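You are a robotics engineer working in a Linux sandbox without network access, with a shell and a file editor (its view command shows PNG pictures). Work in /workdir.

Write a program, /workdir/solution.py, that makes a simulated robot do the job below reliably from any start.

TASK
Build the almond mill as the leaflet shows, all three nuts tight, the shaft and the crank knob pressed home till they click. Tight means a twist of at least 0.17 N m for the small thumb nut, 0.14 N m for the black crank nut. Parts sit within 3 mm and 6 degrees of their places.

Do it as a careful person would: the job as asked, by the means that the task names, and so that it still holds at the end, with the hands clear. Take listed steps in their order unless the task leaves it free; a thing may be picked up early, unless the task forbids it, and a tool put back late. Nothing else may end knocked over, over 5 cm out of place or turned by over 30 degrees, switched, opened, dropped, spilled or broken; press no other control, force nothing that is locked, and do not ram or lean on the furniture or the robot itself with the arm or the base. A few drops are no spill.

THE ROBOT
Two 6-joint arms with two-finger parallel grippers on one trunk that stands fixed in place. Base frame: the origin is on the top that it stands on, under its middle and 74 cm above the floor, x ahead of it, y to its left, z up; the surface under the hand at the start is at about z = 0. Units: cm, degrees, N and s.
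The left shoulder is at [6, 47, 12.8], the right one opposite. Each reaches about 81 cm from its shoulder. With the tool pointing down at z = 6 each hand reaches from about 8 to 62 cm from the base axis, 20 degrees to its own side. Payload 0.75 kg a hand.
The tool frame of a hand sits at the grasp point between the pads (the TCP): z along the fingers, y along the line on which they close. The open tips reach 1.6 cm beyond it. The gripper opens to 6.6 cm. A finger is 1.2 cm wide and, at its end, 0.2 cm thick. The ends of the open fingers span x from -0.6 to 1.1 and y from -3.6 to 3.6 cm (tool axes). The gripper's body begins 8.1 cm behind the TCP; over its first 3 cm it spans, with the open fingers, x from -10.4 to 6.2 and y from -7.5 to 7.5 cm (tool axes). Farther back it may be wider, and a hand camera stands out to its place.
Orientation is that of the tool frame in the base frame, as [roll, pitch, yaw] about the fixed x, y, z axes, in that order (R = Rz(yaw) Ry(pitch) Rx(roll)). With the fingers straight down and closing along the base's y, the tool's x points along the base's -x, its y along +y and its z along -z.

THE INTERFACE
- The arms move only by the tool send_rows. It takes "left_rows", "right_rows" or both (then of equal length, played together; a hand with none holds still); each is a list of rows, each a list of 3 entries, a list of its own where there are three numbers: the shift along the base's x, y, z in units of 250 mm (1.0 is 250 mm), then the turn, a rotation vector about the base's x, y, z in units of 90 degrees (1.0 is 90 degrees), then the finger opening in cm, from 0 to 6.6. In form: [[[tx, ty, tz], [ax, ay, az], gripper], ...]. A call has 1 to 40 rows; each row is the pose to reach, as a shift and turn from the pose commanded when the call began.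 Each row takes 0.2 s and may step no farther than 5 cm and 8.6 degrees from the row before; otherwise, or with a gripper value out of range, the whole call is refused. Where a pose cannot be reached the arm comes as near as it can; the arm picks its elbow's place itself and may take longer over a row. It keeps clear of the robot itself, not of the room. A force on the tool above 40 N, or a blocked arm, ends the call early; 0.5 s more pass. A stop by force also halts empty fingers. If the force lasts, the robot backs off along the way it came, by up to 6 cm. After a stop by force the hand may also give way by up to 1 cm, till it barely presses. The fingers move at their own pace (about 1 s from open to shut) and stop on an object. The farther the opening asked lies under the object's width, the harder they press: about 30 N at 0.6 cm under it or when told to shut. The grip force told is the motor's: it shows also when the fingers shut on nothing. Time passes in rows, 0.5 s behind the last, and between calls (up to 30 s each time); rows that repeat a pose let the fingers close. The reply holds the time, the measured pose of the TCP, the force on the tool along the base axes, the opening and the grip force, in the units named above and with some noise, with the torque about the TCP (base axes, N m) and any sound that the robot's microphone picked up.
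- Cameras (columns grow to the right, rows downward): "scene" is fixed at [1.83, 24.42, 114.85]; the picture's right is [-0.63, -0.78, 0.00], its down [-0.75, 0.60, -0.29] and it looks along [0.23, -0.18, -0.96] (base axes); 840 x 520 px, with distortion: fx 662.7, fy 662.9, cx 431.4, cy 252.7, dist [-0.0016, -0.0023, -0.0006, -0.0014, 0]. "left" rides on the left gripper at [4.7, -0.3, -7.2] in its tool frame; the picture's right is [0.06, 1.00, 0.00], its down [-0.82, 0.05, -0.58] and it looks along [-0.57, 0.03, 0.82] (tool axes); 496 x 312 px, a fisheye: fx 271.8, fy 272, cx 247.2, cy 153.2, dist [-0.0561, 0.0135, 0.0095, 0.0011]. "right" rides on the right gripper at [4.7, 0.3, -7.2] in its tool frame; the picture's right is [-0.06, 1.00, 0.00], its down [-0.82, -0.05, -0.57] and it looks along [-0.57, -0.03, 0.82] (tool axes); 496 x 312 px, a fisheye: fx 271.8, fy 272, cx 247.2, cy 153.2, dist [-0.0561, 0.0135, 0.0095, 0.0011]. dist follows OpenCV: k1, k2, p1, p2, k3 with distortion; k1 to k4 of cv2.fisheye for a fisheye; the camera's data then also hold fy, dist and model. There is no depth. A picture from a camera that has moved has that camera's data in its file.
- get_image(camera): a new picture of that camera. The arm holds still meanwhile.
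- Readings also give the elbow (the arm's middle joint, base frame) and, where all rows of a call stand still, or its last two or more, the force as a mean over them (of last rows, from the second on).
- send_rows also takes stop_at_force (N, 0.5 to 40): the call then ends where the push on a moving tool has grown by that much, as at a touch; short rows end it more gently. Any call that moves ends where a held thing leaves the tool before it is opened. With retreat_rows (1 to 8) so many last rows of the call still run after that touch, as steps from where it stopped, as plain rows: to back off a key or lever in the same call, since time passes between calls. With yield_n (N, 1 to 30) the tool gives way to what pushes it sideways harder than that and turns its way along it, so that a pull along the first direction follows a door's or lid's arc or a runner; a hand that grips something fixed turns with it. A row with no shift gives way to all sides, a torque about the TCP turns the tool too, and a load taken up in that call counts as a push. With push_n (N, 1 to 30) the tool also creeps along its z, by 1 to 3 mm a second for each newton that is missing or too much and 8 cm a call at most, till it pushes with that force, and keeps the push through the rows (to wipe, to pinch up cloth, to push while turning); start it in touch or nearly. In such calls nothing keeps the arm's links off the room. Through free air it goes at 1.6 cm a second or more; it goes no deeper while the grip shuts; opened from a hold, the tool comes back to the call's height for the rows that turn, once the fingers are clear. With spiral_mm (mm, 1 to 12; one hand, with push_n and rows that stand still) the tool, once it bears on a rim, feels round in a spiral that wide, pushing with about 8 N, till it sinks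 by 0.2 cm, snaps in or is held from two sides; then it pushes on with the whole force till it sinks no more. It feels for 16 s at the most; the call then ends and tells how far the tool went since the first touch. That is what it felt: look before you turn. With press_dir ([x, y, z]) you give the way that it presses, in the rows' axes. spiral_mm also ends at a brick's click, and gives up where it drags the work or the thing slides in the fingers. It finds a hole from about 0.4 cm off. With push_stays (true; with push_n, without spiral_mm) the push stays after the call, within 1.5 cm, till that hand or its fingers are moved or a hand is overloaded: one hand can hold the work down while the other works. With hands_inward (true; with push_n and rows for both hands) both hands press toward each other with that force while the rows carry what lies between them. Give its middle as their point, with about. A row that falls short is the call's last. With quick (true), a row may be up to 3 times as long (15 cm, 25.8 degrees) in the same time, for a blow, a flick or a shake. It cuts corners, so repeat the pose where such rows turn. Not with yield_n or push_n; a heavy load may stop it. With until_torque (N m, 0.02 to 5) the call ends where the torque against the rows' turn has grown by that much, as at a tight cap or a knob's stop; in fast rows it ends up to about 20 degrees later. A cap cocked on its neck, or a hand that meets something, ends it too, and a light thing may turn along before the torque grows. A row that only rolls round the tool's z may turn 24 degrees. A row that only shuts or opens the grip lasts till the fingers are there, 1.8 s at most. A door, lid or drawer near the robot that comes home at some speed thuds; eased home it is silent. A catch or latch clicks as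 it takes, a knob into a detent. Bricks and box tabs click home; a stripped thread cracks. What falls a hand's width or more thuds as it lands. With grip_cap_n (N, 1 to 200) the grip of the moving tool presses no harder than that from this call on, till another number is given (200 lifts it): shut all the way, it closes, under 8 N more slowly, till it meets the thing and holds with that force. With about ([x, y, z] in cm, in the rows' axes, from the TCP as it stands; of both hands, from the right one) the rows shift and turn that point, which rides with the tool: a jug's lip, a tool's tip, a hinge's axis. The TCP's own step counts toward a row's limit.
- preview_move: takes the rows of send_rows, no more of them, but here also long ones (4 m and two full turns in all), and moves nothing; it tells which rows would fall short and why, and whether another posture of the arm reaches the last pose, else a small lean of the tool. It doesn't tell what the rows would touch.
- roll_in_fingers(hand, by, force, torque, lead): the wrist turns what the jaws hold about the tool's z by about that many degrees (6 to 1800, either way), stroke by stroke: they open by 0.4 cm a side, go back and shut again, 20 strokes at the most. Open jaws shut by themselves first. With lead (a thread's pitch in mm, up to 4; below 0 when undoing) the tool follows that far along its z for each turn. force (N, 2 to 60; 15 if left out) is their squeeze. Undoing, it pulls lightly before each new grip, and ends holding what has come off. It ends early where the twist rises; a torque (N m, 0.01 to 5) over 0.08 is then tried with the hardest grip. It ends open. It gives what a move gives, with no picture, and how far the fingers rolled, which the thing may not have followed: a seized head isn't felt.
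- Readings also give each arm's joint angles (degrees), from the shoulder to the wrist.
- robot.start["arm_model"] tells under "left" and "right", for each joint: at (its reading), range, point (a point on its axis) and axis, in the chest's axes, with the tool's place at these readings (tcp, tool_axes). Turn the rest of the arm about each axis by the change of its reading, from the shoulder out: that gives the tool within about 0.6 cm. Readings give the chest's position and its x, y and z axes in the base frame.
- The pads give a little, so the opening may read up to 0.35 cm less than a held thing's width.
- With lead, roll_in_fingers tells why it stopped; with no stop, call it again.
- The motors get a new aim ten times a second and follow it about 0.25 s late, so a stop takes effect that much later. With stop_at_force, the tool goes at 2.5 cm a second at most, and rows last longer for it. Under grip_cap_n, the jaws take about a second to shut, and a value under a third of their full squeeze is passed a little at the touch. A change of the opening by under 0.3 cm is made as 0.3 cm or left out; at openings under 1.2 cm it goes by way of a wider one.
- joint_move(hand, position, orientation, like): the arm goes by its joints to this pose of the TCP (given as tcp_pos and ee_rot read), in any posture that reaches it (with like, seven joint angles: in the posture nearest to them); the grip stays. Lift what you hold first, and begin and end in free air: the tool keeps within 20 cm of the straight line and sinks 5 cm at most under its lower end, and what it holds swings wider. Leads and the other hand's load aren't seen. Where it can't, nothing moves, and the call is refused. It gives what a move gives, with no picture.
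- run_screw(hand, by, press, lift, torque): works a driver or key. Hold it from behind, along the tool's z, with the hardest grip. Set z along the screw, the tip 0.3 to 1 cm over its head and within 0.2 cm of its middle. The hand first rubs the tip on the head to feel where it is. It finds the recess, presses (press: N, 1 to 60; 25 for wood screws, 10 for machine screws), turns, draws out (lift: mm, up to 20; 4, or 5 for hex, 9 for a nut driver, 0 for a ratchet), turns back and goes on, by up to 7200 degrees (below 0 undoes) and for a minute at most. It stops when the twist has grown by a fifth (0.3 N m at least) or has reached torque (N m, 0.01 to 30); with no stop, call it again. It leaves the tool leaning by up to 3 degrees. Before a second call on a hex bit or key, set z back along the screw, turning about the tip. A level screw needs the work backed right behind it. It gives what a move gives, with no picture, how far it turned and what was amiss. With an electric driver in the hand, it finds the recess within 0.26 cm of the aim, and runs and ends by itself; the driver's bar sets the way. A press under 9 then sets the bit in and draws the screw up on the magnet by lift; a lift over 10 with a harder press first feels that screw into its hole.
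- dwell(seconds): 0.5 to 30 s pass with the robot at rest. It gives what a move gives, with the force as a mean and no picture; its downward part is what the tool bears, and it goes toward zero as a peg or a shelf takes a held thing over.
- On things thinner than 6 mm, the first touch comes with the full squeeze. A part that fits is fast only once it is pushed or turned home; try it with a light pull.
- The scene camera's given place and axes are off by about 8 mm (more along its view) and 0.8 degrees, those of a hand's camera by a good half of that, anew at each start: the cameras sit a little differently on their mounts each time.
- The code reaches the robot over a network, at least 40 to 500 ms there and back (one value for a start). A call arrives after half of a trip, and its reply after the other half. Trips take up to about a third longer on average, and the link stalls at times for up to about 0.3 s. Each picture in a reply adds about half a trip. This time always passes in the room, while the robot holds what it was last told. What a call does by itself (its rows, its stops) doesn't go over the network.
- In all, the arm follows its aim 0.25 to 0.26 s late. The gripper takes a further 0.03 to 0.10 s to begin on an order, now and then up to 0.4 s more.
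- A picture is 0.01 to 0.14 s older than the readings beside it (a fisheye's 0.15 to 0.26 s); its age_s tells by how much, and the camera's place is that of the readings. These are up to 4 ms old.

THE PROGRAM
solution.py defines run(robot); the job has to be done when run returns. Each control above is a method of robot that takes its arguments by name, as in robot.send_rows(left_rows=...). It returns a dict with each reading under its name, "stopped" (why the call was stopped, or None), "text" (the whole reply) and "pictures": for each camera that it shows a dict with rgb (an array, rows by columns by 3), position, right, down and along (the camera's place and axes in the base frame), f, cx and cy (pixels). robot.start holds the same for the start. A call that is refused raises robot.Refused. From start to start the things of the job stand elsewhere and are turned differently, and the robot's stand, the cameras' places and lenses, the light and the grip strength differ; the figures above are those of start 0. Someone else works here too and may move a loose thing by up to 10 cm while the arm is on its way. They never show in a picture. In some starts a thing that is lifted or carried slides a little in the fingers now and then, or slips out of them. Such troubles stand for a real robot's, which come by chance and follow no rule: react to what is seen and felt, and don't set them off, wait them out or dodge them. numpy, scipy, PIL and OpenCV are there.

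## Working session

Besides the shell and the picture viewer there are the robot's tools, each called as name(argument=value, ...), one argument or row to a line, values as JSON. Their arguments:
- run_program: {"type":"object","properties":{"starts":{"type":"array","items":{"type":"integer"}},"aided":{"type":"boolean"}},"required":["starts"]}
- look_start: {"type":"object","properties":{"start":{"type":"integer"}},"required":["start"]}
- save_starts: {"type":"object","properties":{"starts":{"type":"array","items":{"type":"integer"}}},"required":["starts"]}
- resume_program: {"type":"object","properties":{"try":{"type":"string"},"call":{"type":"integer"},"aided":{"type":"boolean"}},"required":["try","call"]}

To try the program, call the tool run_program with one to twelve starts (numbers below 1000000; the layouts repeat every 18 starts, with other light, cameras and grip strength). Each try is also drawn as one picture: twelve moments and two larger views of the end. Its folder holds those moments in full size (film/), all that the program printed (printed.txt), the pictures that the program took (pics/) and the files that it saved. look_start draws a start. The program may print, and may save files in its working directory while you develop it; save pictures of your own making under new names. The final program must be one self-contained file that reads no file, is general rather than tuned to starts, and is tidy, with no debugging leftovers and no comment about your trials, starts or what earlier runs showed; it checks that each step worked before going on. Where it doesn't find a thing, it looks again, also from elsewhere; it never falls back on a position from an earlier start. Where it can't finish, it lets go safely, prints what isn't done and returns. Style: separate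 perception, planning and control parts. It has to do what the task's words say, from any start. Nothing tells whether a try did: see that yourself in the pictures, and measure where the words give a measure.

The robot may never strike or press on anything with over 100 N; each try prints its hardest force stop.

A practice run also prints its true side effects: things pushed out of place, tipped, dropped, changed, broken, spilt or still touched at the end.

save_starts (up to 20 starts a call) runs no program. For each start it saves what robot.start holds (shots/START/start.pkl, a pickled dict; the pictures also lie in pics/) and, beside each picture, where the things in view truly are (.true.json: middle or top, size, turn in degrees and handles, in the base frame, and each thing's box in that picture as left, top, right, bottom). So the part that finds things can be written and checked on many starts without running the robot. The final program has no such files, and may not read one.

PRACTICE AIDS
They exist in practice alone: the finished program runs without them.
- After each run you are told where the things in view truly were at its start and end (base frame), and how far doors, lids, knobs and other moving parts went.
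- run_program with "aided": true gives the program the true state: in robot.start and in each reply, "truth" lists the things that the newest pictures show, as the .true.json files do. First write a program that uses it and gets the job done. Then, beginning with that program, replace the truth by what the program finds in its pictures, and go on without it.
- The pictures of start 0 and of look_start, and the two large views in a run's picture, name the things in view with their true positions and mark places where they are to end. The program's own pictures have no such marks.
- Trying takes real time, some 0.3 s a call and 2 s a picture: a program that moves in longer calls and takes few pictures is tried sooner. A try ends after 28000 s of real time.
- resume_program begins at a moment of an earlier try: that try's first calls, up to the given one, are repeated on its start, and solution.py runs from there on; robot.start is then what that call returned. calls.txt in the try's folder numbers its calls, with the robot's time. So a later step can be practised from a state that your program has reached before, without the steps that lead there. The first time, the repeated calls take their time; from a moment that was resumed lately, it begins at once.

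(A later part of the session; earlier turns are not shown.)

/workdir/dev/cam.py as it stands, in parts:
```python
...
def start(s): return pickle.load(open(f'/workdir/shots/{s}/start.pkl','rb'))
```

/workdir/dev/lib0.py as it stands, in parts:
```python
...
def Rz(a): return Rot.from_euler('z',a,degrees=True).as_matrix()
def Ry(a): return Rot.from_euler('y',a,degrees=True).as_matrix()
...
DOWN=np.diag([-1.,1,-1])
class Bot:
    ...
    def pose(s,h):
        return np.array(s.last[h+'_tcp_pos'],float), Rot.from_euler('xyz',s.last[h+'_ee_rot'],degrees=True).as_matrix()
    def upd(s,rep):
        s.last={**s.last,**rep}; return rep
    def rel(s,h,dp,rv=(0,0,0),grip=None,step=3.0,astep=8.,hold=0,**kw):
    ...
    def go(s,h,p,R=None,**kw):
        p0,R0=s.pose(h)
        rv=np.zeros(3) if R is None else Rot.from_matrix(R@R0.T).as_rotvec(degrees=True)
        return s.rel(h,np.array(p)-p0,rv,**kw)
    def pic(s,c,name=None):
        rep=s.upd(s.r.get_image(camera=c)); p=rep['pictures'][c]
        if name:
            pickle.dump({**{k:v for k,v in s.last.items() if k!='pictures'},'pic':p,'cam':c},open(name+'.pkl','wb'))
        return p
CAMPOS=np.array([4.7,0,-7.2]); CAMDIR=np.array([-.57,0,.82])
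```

View /workdir/v/a.png

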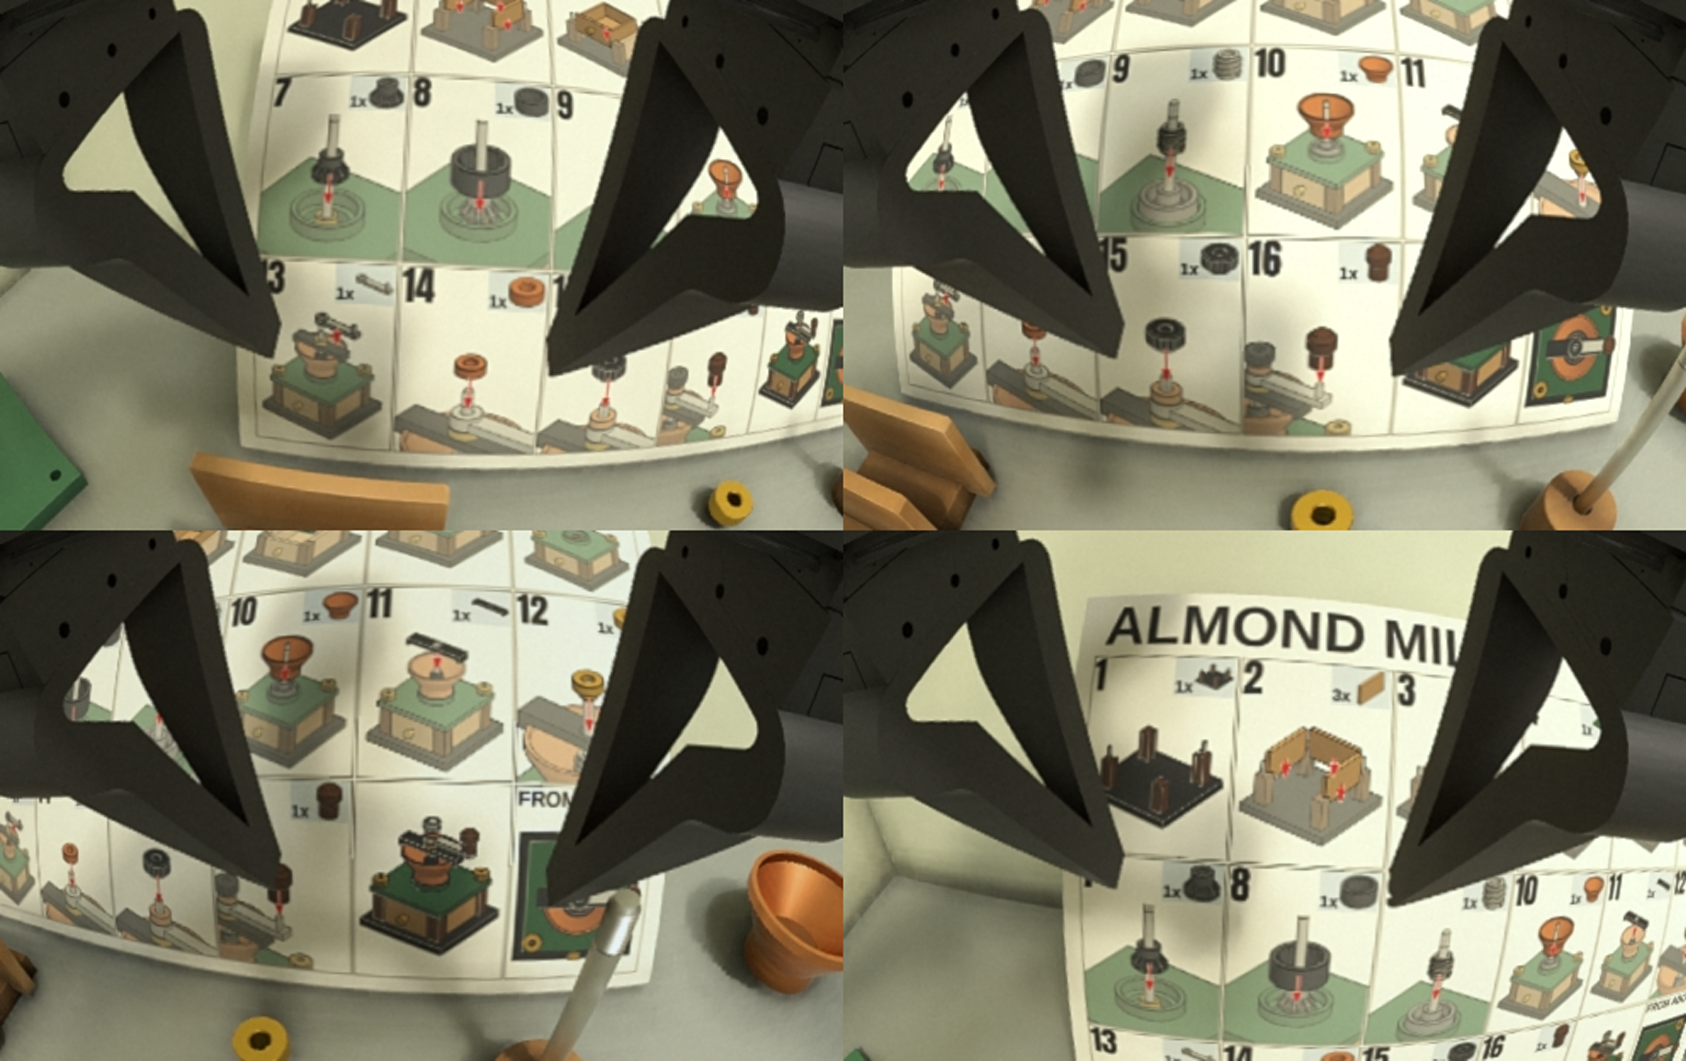

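```bash
cd /workdir; cat > dev/e2.py <<'E'
def look(b,h,target,dist,az,el,name,roll180=False):
    # camera looks at target from azimuth az (direction of view), el below horizontal
    tilt=55-el
    R=Rz(az)@Ry(-tilt)@DOWN
    if roll180: R=Rz(az)@Ry(-(125-el))@Rz(180)@DOWN
    d=R@CAMDIR
    c=np.array(target)-d*dist
    r=b.go(h,c-R@CAMPOS,R,hold=2)
    print(name,np.round(c-R@CAMPOS-b.pose(h)[0],1))
    b.pic(h,name)
def run(robot):
    b=Bot(robot)
    b.go('right',[25,-35,25],DOWN)
    R=Ry(-25)@DOWN
    n=np.array([-.82,0,.57]);up=np.array([.57,0,.82])
    b.go('left',[45,20,24],R)
    for i,y in enumerate((14,9)):
        c=np.array([52.3,y,0])+up*18+n*19
        R=Rz(-25)@Ry(-30)@DOWN
        b.go('left',c+[0,3,0]-R@CAMPOS,R,hold=2); b.pic('left',f'l{i}')
    b.go('left',[35,20,24],DOWN)
    for i,az in enumerate((-120,-80,-40,0,40,80)):
        look(b,'left',[35.1,9.7,7],22,az,55,f'base{i}')
    b.go('left',[30,40,25],DOWN)
    b.go('right',[42,-12,27],DOWN)
    for i,(y,v) in enumerate(((-5,19),(-10,19),(-12,12))):
        c=np.array([52.3,y,0])+up*v+n*20
        R=Rz(25)@Ry(-35 if v>15 else -15)@DOWN
        b.go('right',c-R@CAMPOS,R,hold=2); b.pic('right',f'r{i}')
    b.go('right',[42,-20,25],DOWN)
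    for i,az in enumerate((20,70)):
        look(b,'right',[47.2,-4.4,10],17,az,25,f'shaft{i}')
    b.go('right',[35,-20,20],DOWN)
    look(b,'right',[28.6,-11,1],14,50,55,f'disc')
    b.go('right',[25,-35,25],DOWN)
    b.pic('scene','s')
E
cat dev/lib0.py dev/e2.py > solution.py
cat > dev/mont.py <<'E'
import sys,pickle,cv2,numpy as np,glob,os
def last(): return sorted(glob.glob('/workdir/runs/*'))[-1]
def mont(ims,cols,scale,out='/workdir/v/a.png',labels=None):
    ims=[cv2.resize(i,None,fx=scale,fy=scale,interpolation=cv2.INTER_CUBIC if scale>=1 else cv2.INTER_AREA) for i in ims]
    h=max(i.shape[0] for i in ims);w=max(i.shape[1] for i in ims)
    rows=(len(ims)+cols-1)//cols
    o=np.zeros((rows*h,cols*w,3),np.uint8)
    for k,i in enumerate(ims):
        y,x=k//cols*h,k%cols*w
        o[y:y+i.shape[0],x:x+i.shape[1]]=i
        if labels: cv2.putText(o,str(labels[k]),(x+3,y+14),0,.5,(255,255,0),1)
    cv2.imwrite(out,o[:,:,::-1])
if __name__=='__main__':
    d=sys.argv[1]; d=last() if d=='-' else glob.glob(f'/workdir/runs/{d}*')[0]
    ims=[pickle.load(open(f'{d}/{n}.pkl','rb'))['pic']['rgb'][::-1,::-1] for n in sys.argv[5:]]
    g=float(sys.argv[4]); ims=[(255*(i/255.)**g).astype(np.uint8) for i in ims]
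    mont(ims,int(sys.argv[2]),float(sys.argv[3]),labels=sys.argv[5:])
E
```

```text
(no output)
```

run_program(
  starts=[0],
  aided=true,
)

```text
start 0: the program ran to its end; ended at 57 s after 37 calls; force stops 0; side effects: none; picture: runs/004_start0/film.png
truly, at the start (base frame, cm): mill base middle [35.1, 9.7, 4.5], turned -81.0 degrees; side panel middle [40.6, 26.5, 2.9], turned -90.0 degrees; side panel middle [44.6, 26.5, 2.9], turned -90.0 degrees; side panel middle [48.6, 26.5, 2.9], turned -90.0 degrees; meal drawer middle [14.6, 11.1, 2.4], turned -176.0 degrees; green deck plate middle [44.7, 48.4, 1.1], turned -112.0 degrees; cone burr middle [42.8, -15.3, 1.1], turned -162.0 degrees; ring burr middle [15.8, -8.7, 1.1], turned -176.0 degrees; feed worm middle [24.7, -25.8, 1.1], turned -54.0 degrees; copper hopper middle [53.8, -20.3, 2.4], turned 97.0 degrees; black bridge middle [39.4, -25.7, 0.7], turned 146.0 degrees; brass bush middle [49.2, 7.3, 0.8], turned 128.0 degrees; mill crank middle [13.9, -1.2, 1.1], turned 178.0 degrees; copper spacer middle [18.5, -27.5, 0.4], turned 46.0 degrees; small thumb nut middle [12.6, 36.4, 0.8], turned -168.0 degrees; small thumb nut middle [22.8, 31.7, 0.8], turned -32.0 degrees
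truly, at the end (base frame, cm): mill base middle [35.1, 9.7, 4.5], turned -81.0 degrees; side panel middle [40.6, 26.5, 2.9], turned -90.0 degrees; side panel middle [44.6, 26.5, 2.9], turned -90.0 degrees; side panel middle [48.6, 26.5, 2.9], turned -90.0 degrees; meal drawer middle [14.6, 11.1, 2.4], turned -176.0 degrees; green deck plate middle [44.7, 48.4, 1.1], turned -112.0 degrees; cone burr middle [42.8, -15.3, 1.1], turned -162.0 degrees; ring burr middle [15.8, -8.7, 1.1], turned -176.0 degrees; feed worm middle [24.7, -25.8, 1.1], turned -54.0 degrees; copper hopper middle [53.8, -20.3, 2.4], turned 97.0 degrees; black bridge middle [39.4, -25.7, 0.7], turned 146.0 degrees; brass bush middle [49.2, 7.3, 0.8], turned 128.0 degrees; mill crank middle [13.9, -1.2, 1.1], turned 178.0 degrees; copper spacer middle [18.5, -27.5, 0.4], turned 46.0 degrees; small thumb nut middle [12.6, 36.4, 0.8], turned -168.0 degrees; small thumb nut middle [22.8, 31.7, 0.8], turned -32.0 degrees
base0 [ 0.8 -0.2 -0.2]
base1 [-0.5 -0.   0.3]
base2 [-0.1  0.1 -0.2]
base3 [ 0.1 -0.4 -0.3]
base4 [0.1 0.  0.1]
base5 [0.4 0.4 0.1]
shaft0 [ 0.3  0.3 -1.2]
shaft1 [0.5 0.2 0.5]
disc [-0.1  0.  -1.5]
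```

```bash
cd /workdir; python3 dev/mont.py - 2 1.6 1 l0 l1 r1 r2
```

```text
(no output)
```

View /workdir/v/a.png

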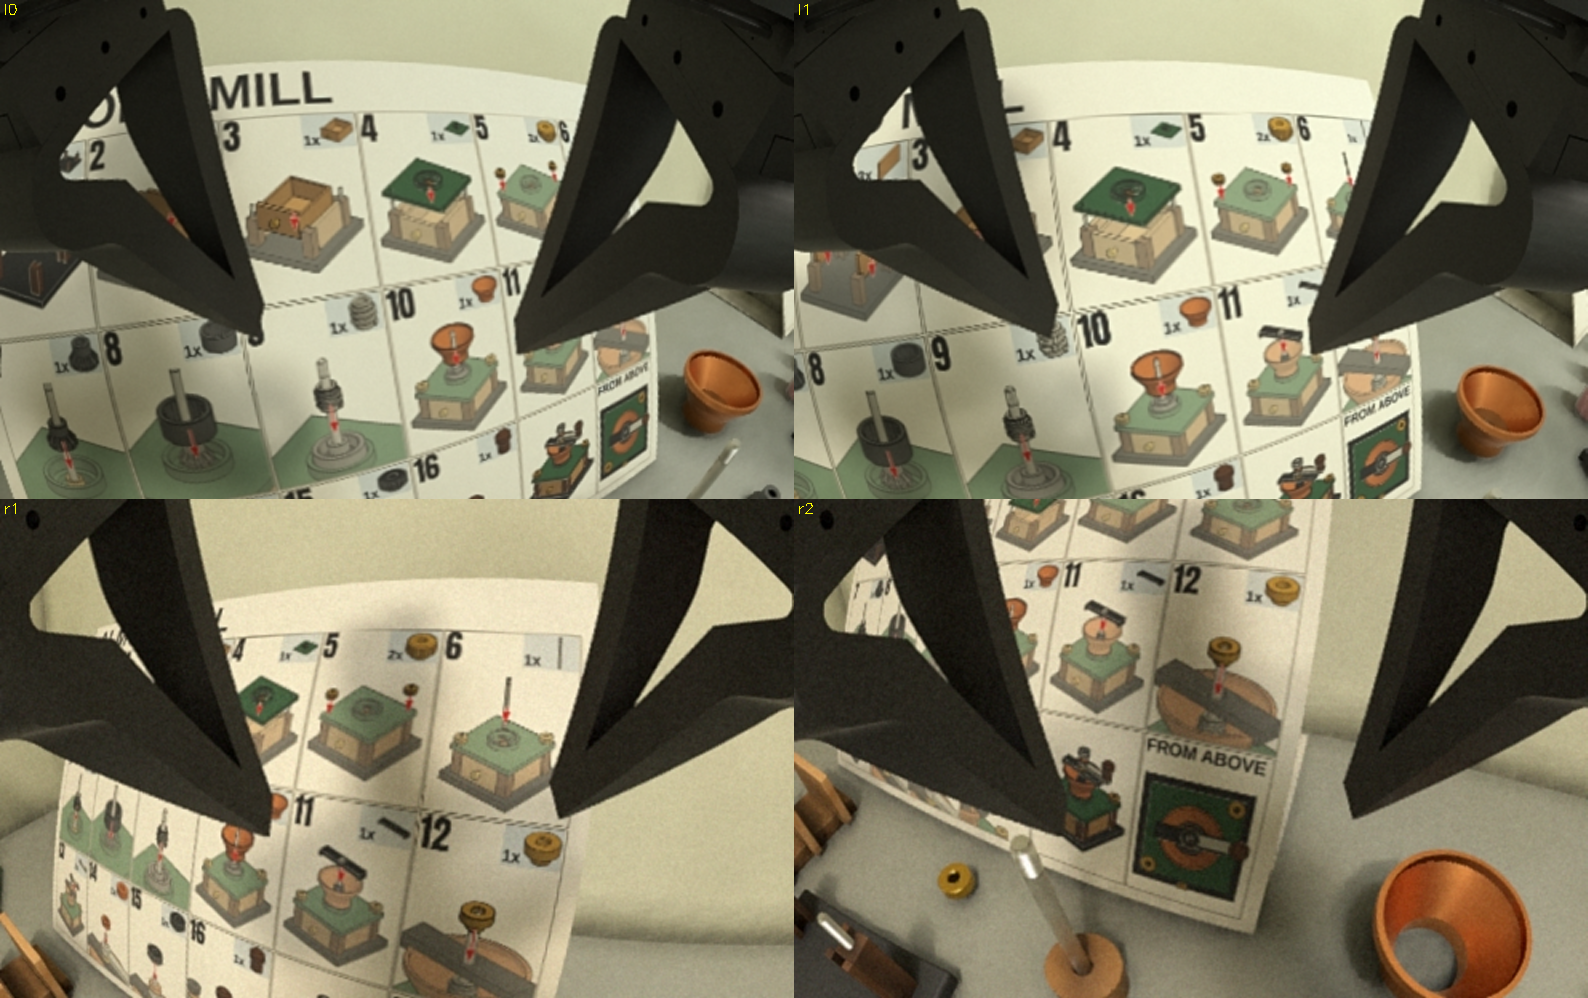

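```bash
cd /workdir; python3 dev/mont.py - 3 1.15 0.7 base0 base1 base2 base3 base4 base5 shaft0 shaft1 disc; ls runs/004_start0/pics | head -20
```

```text
000_left.json
000_left.png
000_right.json
000_right.png
000_scene.json
000_scene.png
005_left.json
005_left.png
007_left.json
007_left.png
011_left.json
011_left.png
013_left.json
013_left.png
015_left.json
015_left.png
018_left.json
018_left.png
020_left.json
020_left.png
```

View /workdir/v/a.png

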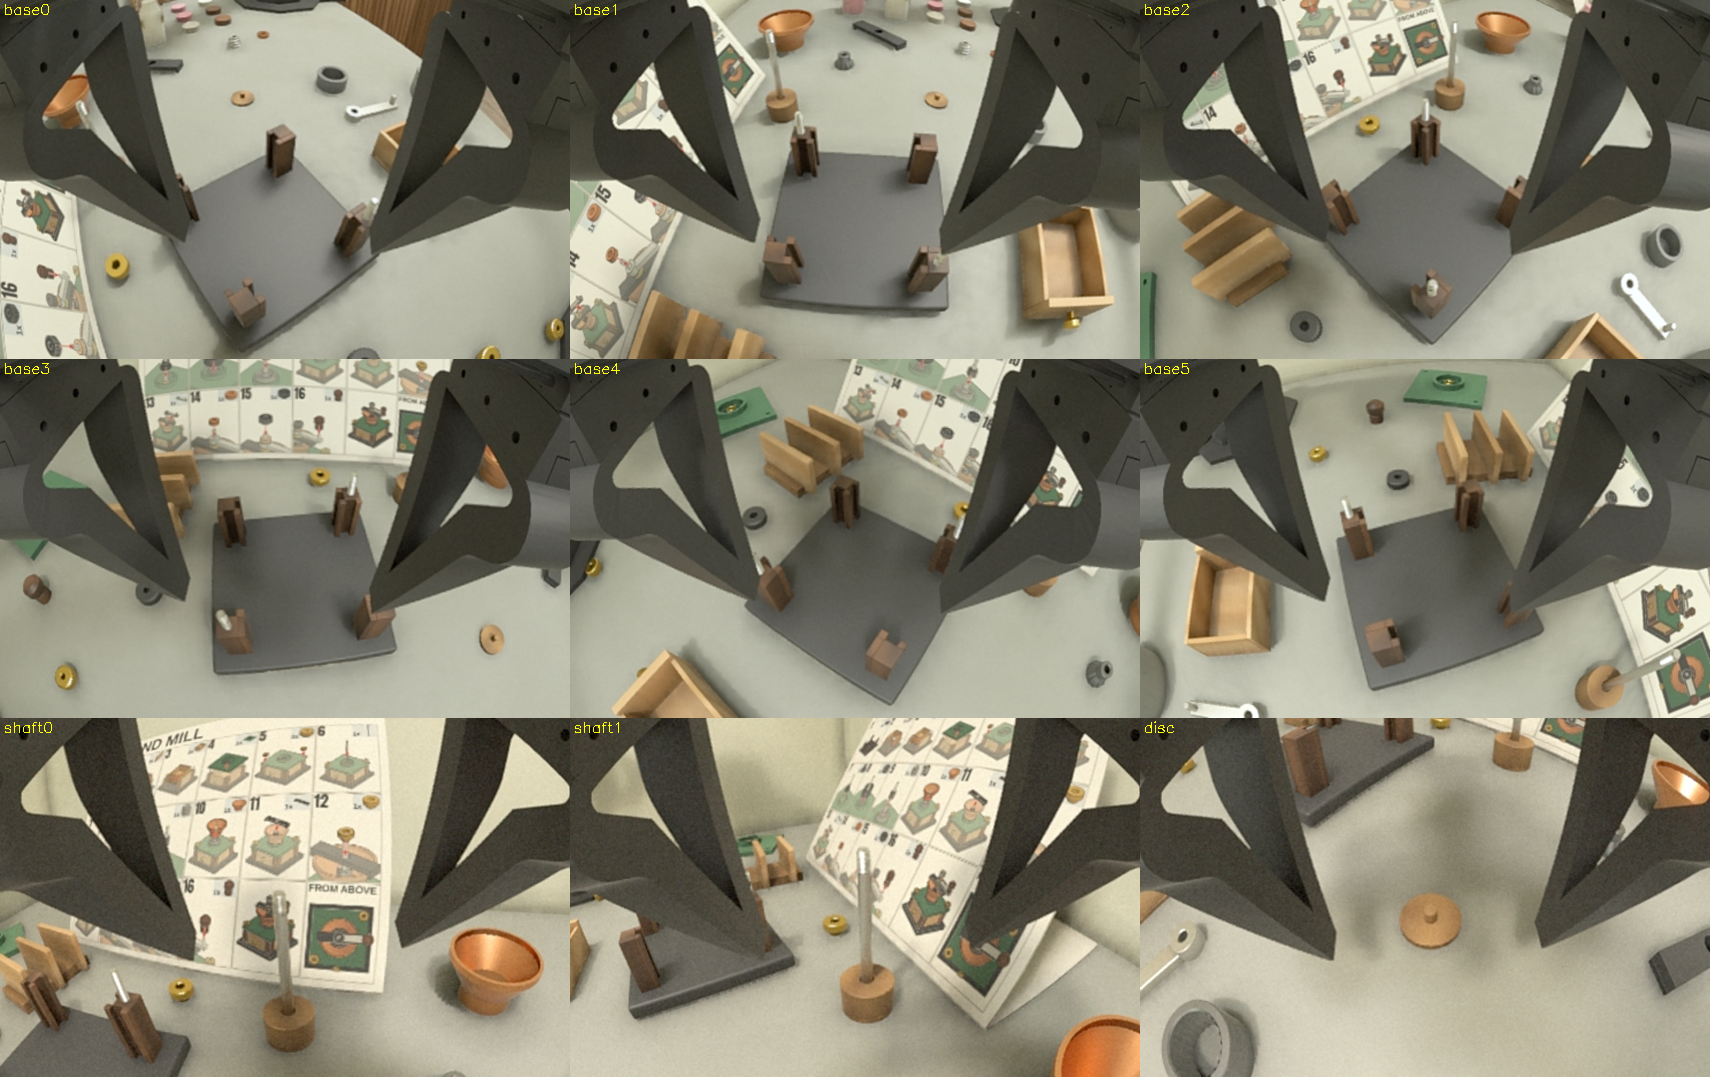

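```bash
cd /workdir; python3 - <<'E'
import pickle,numpy as np
np.set_printoptions(precision=3,suppress=True,linewidth=160)
for s in (0,5,13,17):
  d=pickle.load(open(f'shots/{s}/start.pkl','rb'))
  for h in ('left','right'):
    m=d['arm_model'][h];P=np.array(m['point']);q=m['at']
    u=P[3]-P[1];f=P[5]-P[3];t=np.array(m['tcp'])-P[5]
    rad=np.array([np.cos(np.radians(q[0])),np.sin(np.radians(q[0]))*(-1 if h=='left' else 1),0])
    ang=lambda v:np.degrees(np.arctan2(v@rad,v[2]))
    print(s,h,np.array([np.linalg.norm(u),np.linalg.norm(f),np.linalg.norm(t),ang(u)-q[1],ang(f)-q[1]-q[3],(ang(t)-q[1]-q[3]-q[5]+180)%360-180]),np.array(m['tool_axes'])@t, np.array(m['tcp'])+[0,0,12.8]-d[h+'_tcp_pos'])
import sys;sys.path.insert(0,'dev')
from mont import mont
ims=[pickle.load(open(f'shots/{s}/start.pkl','rb'))['pictures'][h]['rgb'] for s in range(1,9) for h in ('left','right')]
mont(ims,4,0.8)
E
```

```text
0 left [30.584 30.008 19.975 11.219 -0.003 -0.007] [ 0.011 -0.    19.976] [-0.01 -0.03  0.  ]
0 right [30.59  29.999 19.974 11.212 -0.006 -0.027] [ 0.006  0.002 19.975] [ 0.   -0.01  0.  ]
5 left [30.59  30.007 19.974 11.226  0.004 -0.003] [ 0.009  0.005 19.974] [-0.01  0.02  0.  ]
5 right [30.585 30.    19.974 11.222  0.006 -0.013] [ 0.009  0.001 19.975] [0.01 0.01 0.  ]
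13 left [30.583 30.005 19.975 11.216 -0.001 -0.007] [ 0.009  0.003 19.975] [ 0.    0.   -0.01]
13 right [30.584 30.    19.974 11.223 -0.003 -0.029] [ 0.003  0.002 19.973] [-0.01  0.    0.  ]
17 left [30.585 30.002 19.974 11.232  0.003 -0.008] [ 0.01  -0.001 19.973] [ 0.01  0.   -0.01]
17 right [30.585 30.003 19.974 11.223 -0.006 -0.02 ] [ 0.009  0.002 19.973] [0.   0.01 0.  ]
```

View /workdir/v/a.png

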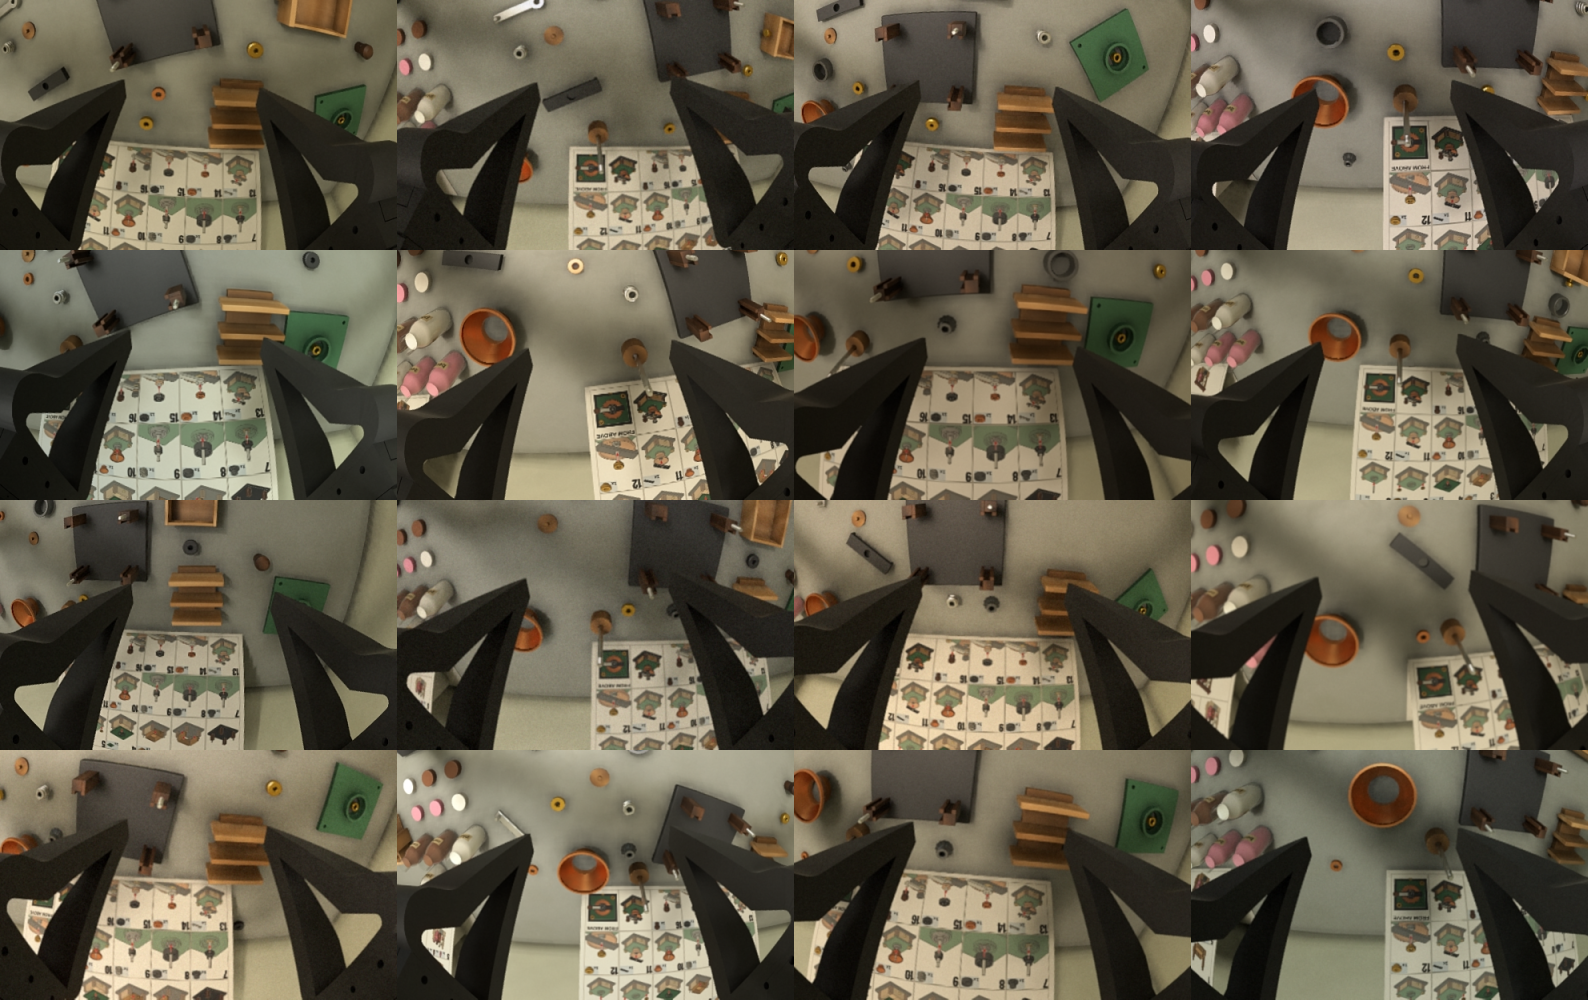

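```bash
cd /workdir; cat >> dev/lib0.py <<'E'
L1,L2,L3,A0=30.585,30.0,19.974,11.225
SH={'left':np.array([6,47,12.8]),'right':np.array([6,-47,12.8])}; SG={'left':-1,'right':1}
def fk(h,q):
    # q: plain angles (yaw, shoulder, elbow, roll, pitch, roll)
    B=Rz(q[0]); e=SH[h]+B@Ry(q[1]+A0)@[0,0,L1]; F=B@Ry(q[1]+q[2]); w=e+F@[0,0,L2]
    R=F@Rz(q[3])@Ry(q[4])@Rz(q[5]); return w+R@[0,0,L3],R
def ik(h,p,R):
    w=np.array(p)-R[:,2]*L3-SH[h]; yaw=np.degrees(np.arctan2(w[1],w[0])); r=np.hypot(w[0],w[1]); d=np.linalg.norm(w)
    if d>L1+L2-.01: return None
    a=np.degrees(np.arctan2(r,w[2])); u=a-np.degrees(np.arccos((L1*L1+d*d-L2*L2)/(2*L1*d))); f=a+np.degrees(np.arccos((L2*L2+d*d-L1*L1)/(2*L2*d)))
    M=(Rz(yaw)@Ry(f)).T@R; e=Rot.from_matrix(M).as_euler('ZYZ',degrees=True)
    return np.array([yaw,u-A0,f-u+A0,*e])
def okq(q): return q is not None and -100<q[1]<68 and 18<q[2]<170 and abs(q[3])<120 and 15<q[4]<123 and abs(q[5])<170
def jq(h,rep):
    a=rep[h+'_joint angles'];s=SG[h]; return np.array([s*a[0],a[1],a[3],s*a[4],a[5],s*a[6]])
def jgo(b,h,q1,hold=2):
    p0,R0=b.pose(h); q0=jq(h,b.last)
    n=200; P=[fk(h,q0+(q1-q0)*t) for t in np.linspace(0,1,n)]
    keep=[];lp,lR=p0,R0
    for i,(p,R) in enumerate(P):
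        if i==n-1 or np.linalg.norm(p-lp)>3.3 or Rot.from_matrix(R@lR.T).magnitude()>np.radians(6.5): keep.append((p,R));lp,lR=p,R
    keep+=[keep[-1]]*hold
    lp,lR=p0,R0
    for k in range(0,len(keep),20):
        rows=[[list((p-lp)/25),list(Rot.from_matrix(R@lR.T).as_rotvec(degrees=True)/90),b.grip[h]] for p,R in keep[k:k+20]]
        lp,lR=keep[k:k+20][-1]
        rep=b.upd(b.r.send_rows(**{h+'_rows':rows}))
        if rep['stopped']: print('STOP',rep['stopped']);break
E
cat > dev/e3.py <<'E'
def lookpose(h,target,dist,daz,el):
    target=np.array(target,float)
    az=np.degrees(np.arctan2(*(target-SH[h])[1::-1]))+daz
    R=Rz(az)@Ry(-(55-el))@DOWN
    return target-R@CAMDIR*dist-R@CAMPOS,R
def up(b,h,z=19):
    p,R=b.pose(h)
    if p[2]<z-1: b.go(h,[p[0],p[1],z])
def run(robot):
    b=Bot(robot)
    b.go('right',[22,-40,25],DOWN); b.go('left',[22,55,25],DOWN); b.pic('scene','scene')
    rng=np.random.default_rng(0)
    parts={'left':{'drawer':(14.6,11.1,3,19),'deck':(44.7,48.4,1,17),'nut':(22.8,31.7,1,13.5),'crank':(13.9,-1.2,1,14.5),'rack':(44.6,26.5,4,17),'bush':(49.2,7.3,1,14),'knob':(32,39.5,1.5,14),'bnut':(32.3,23,1,14),'base':(35.1,9.7,6,18)},
      'right':{'cone':(42.8,-15.3,1,13.5),'ring':(15.8,-8.7,1,14),'worm':(24.7,-25.8,1,13.5),'hopper':(53.8,-20.3,3,16),'bridge':(39.4,-25.7,1,15),'spacer':(18.5,-27.5,.5,13.5),'disc':(28.6,-11,.5,14),'crank':(13.9,-1.2,1,14.5)}}
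    for h in ('left','right'):
        s=-SG[h]
        jgo(b,h,ik(h,[22,s*24,14],Rz(-s*110)@DOWN))
        for g in (6.6,5,3.5,2,1,0,6.6):
            b.rel(h,[0,0,0],grip=g,hold=1); b.pic(h,f'{h[0]}_grip{g}')
        up(b,h)
        n=0
        while n<30:
            t=[rng.uniform(35,55),rng.uniform(0,30) if h=='left' else rng.uniform(-20,10),2]
            p,R=lookpose(h,t,rng.uniform(25,45),rng.uniform(-60,60)+s*30,rng.uniform(30,85)); q=ik(h,p,R)
            if not okq(q) or p[2]<18 or p[0]>43 or np.hypot(p[0],p[1])<26 or p[0]<20: continue
            jgo(b,h,q); b.pic(h,f'{h[0]}_w{n}'); n+=1
        for name,(x,y,z,d) in parts[h].items():
            for i,(daz,el) in enumerate(((0,55),(60,55),(-60,55),(0,30),(0,80),(90,85),(-90,85),(45,30),(-45,30))):
                p,R=lookpose(h,(x,y,z),d+(3 if el<40 and z>2 else 0),daz,el); q=ik(h,p,R); p2=np.r_[p[:2],15]; q2=ik(h,p2,R)
                w=p-R[:,2]*20
                if not okq(q) or not okq(q2) or np.hypot(*w[:2])<13: continue
                if name in('bush','bnut') and el<60: continue
                jgo(b,h,q2,0); b.go(h,p,R,hold=2); b.pic(h,f'{h[0]}_{name}{i}'); b.go(h,p2,R)
            up(b,h)
        jgo(b,h,ik(h,[22,s*50,25],DOWN))
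    b.pic('scene','scene2')
E
cat dev/lib0.py dev/e3.py > solution.py
```

```text
(no output)
```

run_program(
  starts=[0],
  aided=true,
)

```text
start 0: the program ran to its end; ended at 1175 s after 696 calls; force stops 0; side effects: none; picture: runs/005_start0/film.png
truly, at the start (base frame, cm): mill base middle [35.1, 9.7, 4.5], turned -81.0 degrees; side panel middle [40.6, 26.5, 2.9], turned -90.0 degrees; side panel middle [44.6, 26.5, 2.9], turned -90.0 degrees; side panel middle [48.6, 26.5, 2.9], turned -90.0 degrees; meal drawer middle [14.6, 11.1, 2.4], turned -176.0 degrees; green deck plate middle [44.7, 48.4, 1.1], turned -112.0 degrees; cone burr middle [42.8, -15.3, 1.1], turned -162.0 degrees; ring burr middle [15.8, -8.7, 1.1], turned -176.0 degrees; feed worm middle [24.7, -25.8, 1.1], turned -54.0 degrees; copper hopper middle [53.8, -20.3, 2.4], turned 97.0 degrees; black bridge middle [39.4, -25.7, 0.7], turned 146.0 degrees; brass bush middle [49.2, 7.3, 0.8], turned 128.0 degrees; mill crank middle [13.9, -1.2, 1.1], turned 178.0 degrees; copper spacer middle [18.5, -27.5, 0.4], turned 46.0 degrees; small thumb nut middle [12.6, 36.4, 0.8], turned -168.0 degrees; small thumb nut middle [22.8, 31.7, 0.8], turned -32.0 degrees
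truly, at the end (base frame, cm): mill base middle [35.1, 9.7, 4.5], turned -81.0 degrees; side panel middle [40.6, 26.5, 2.9], turned -90.0 degrees; side panel middle [44.6, 26.5, 2.9], turned -90.0 degrees; side panel middle [48.6, 26.5, 2.9], turned -90.0 degrees; meal drawer middle [14.3, 12.5, 2.4], turned -176.0 degrees; green deck plate middle [44.7, 48.4, 1.1], turned -112.0 degrees; cone burr middle [42.8, -15.3, 1.1], turned -162.0 degrees; ring burr middle [15.8, -8.7, 1.1], turned -176.0 degrees; feed worm middle [24.7, -25.8, 1.1], turned -54.0 degrees; copper hopper middle [53.8, -20.3, 2.4], turned 97.0 degrees; black bridge middle [39.4, -25.7, 0.7], turned 146.0 degrees; brass bush middle [49.2, 7.3, 0.8], turned 128.0 degrees; mill crank middle [13.9, -1.2, 1.1], turned 178.0 degrees; copper spacer middle [18.5, -27.5, 0.4], turned 46.0 degrees; small thumb nut middle [12.6, 36.4, 0.8], turned -168.0 degrees; small thumb nut middle [22.8, 31.7, 0.8], turned -32.0 degrees
STOP stopped in row 9 (left hand): the arm was blocked (upper arm on something outside); the commanded pose is now the measured one
STOP stopped in row 10 (left hand): the arm was blocked (upper arm on something outside); the commanded pose is now the measured one
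STOP stopped in row 2 (left hand): the arm was blocked (upper arm on something outside); the commanded pose is now the measured one
STOP stopped in row 9 (left hand): the arm was blocked (upper arm on something outside); the commanded pose is now the measured one
STOP stopped in row 3 (left hand): the arm was blocked (upper arm on something outside); the commanded pose is now the measured one
STOP stopped in row 20 (left hand): the arm was blocked (upper arm on something outside); the commanded pose is now the measured one
STOP stopped in row 4 (left hand): the arm was blocked (upper arm on something outside); the commanded pose is now the measured one
```

```bash
cd /workdir; ls runs/005*/*.pkl | xargs -n1 basename | sed 's/.pkl//' | grep -v _w[0-9] | tr '\n' ' '; df -h /workdir | tail -1
```

```text
l_base0 l_base1 l_base2 l_base3 l_base4 l_base5 l_base6 l_base7 l_base8 l_bnut4 l_bnut5 l_bnut6 l_crank0 l_crank2 l_crank3 l_crank5 l_crank8 l_deck0 l_deck1 l_deck2 l_deck3 l_deck4 l_deck5 l_deck6 l_deck7 l_deck8 l_drawer0 l_drawer1 l_drawer2 l_drawer3 l_drawer4 l_drawer5 l_drawer7 l_drawer8 l_grip0 l_grip1 l_grip2 l_grip3.5 l_grip5 l_grip6.6 l_knob0 l_knob1 l_knob2 l_knob3 l_knob4 l_knob5 l_knob6 l_knob7 l_knob8 l_nut0 l_nut1 l_nut2 l_nut3 l_nut4 l_nut5 l_nut6 l_nut7 l_nut8 l_rack0 l_rack1 l_rack2 l_rack3 l_rack4 l_rack5 l_rack6 l_rack7 l_rack8 r_bridge0 r_bridge1 r_bridge2 r_bridge3 r_bridge4 r_bridge5 r_bridge6 r_bridge7 r_bridge8 r_cone0 r_cone1 r_cone2 r_cone3 r_cone5 r_cone6 r_cone7 r_cone8 r_crank0 r_crank1 r_crank3 r_crank4 r_crank6 r_crank7 r_disc0 r_disc1 r_disc2 r_disc3 r_disc4 r_disc5 r_disc6 r_disc7 r_disc8 r_grip0 r_grip1 r_grip2 r_grip3.5 r_grip5 r_grip6.6 r_hopper0 r_hopper1 r_hopper2 r_hopper3 r_hopper5 r_hopper6 r_hopper7 r_hopper8 r_ring0 r_ring1 r_ring2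 r_ring3 r_ring4 r_ring6 r_ring7 r_ring8 r_spacer0 r_spacer1 r_spacer2 r_spacer3 r_spacer4 r_spacer5 r_spacer6 r_spacer7 r_spacer8 r_worm0 r_worm1 r_worm2 r_worm3 r_worm4 r_worm5 r_worm6 r_worm7 r_worm8 scene scene2 /dev/vda        252G  1.6G   80G   2% /
```

```bash
cd /workdir; cat > dev/crop.py <<'E'
import sys,pickle,glob,numpy as np
from mont import *
d=sys.argv[1]; d=last() if d=='-' else glob.glob(f'/workdir/runs/{d}*')[0]
w,h=int(sys.argv[5]),int(sys.argv[6]);names=sys.argv[7:]
ims=[pickle.load(open(f'{d}/{n}.pkl','rb'))['pic']['rgb'][::-1,::-1][max(0,156-h//2):156+h//2,248-w//2:248+w//2] for n in names]
g=float(sys.argv[4]); ims=[(255*(i/255.)**g).astype(np.uint8) for i in ims]
mont(ims,int(sys.argv[2]),float(sys.argv[3]),labels=names)
E
python3 dev/crop.py 005 6 2 0.7 140 140 l_nut0 l_nut3 l_nut4 l_knob0 l_knob3 l_bnut4 r_cone0 r_cone3 r_cone5 r_ring0 r_ring3 r_ring4 r_worm0 r_worm3 r_worm4 r_spacer0 r_spacer3 r_spacer4 r_disc3 r_disc4
```

```text
(no output)
```

View /workdir/v/a.png

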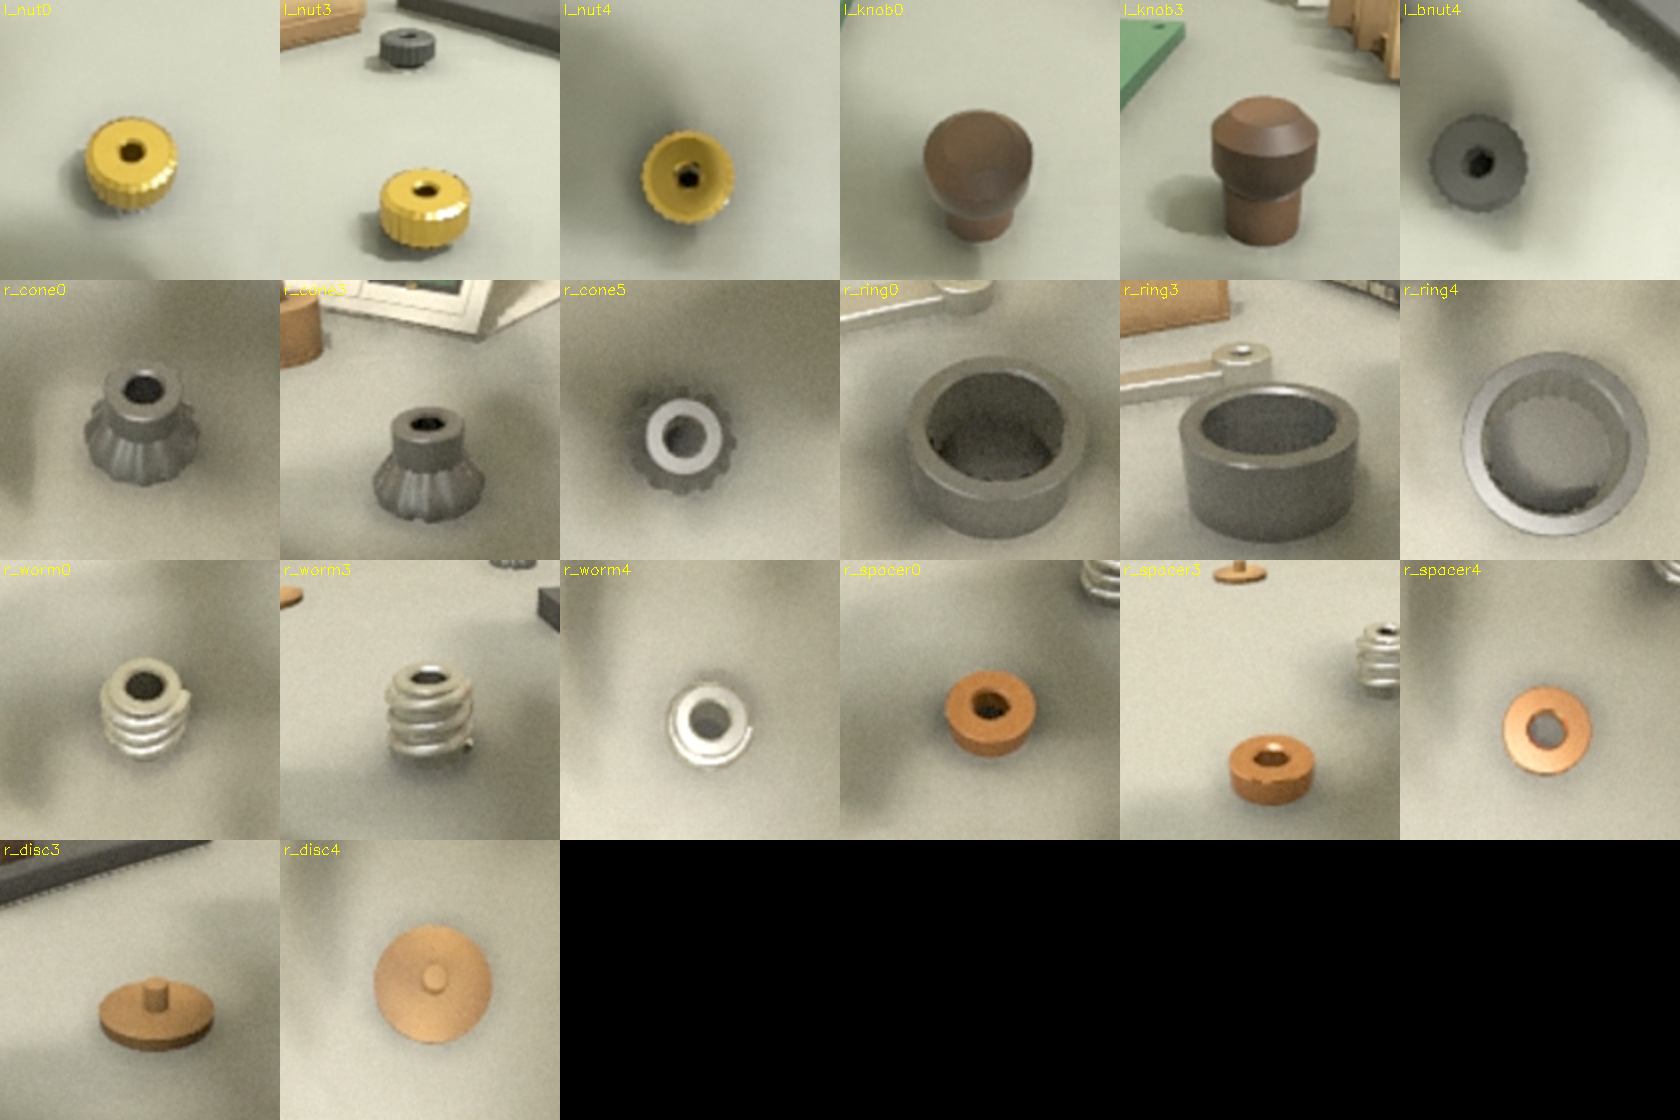

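```bash
cd /workdir; python3 dev/crop.py 005 4 1.5 0.7 280 230 r_bridge0 r_bridge3 r_bridge4 r_bridge7 r_crank0 r_crank3 r_crank4 r_hopper3 l_deck0 l_deck4 l_drawer0 l_drawer7 l_rack0 l_rack2 r_hopper0 r_hopper5
```

```text
(no output)
```

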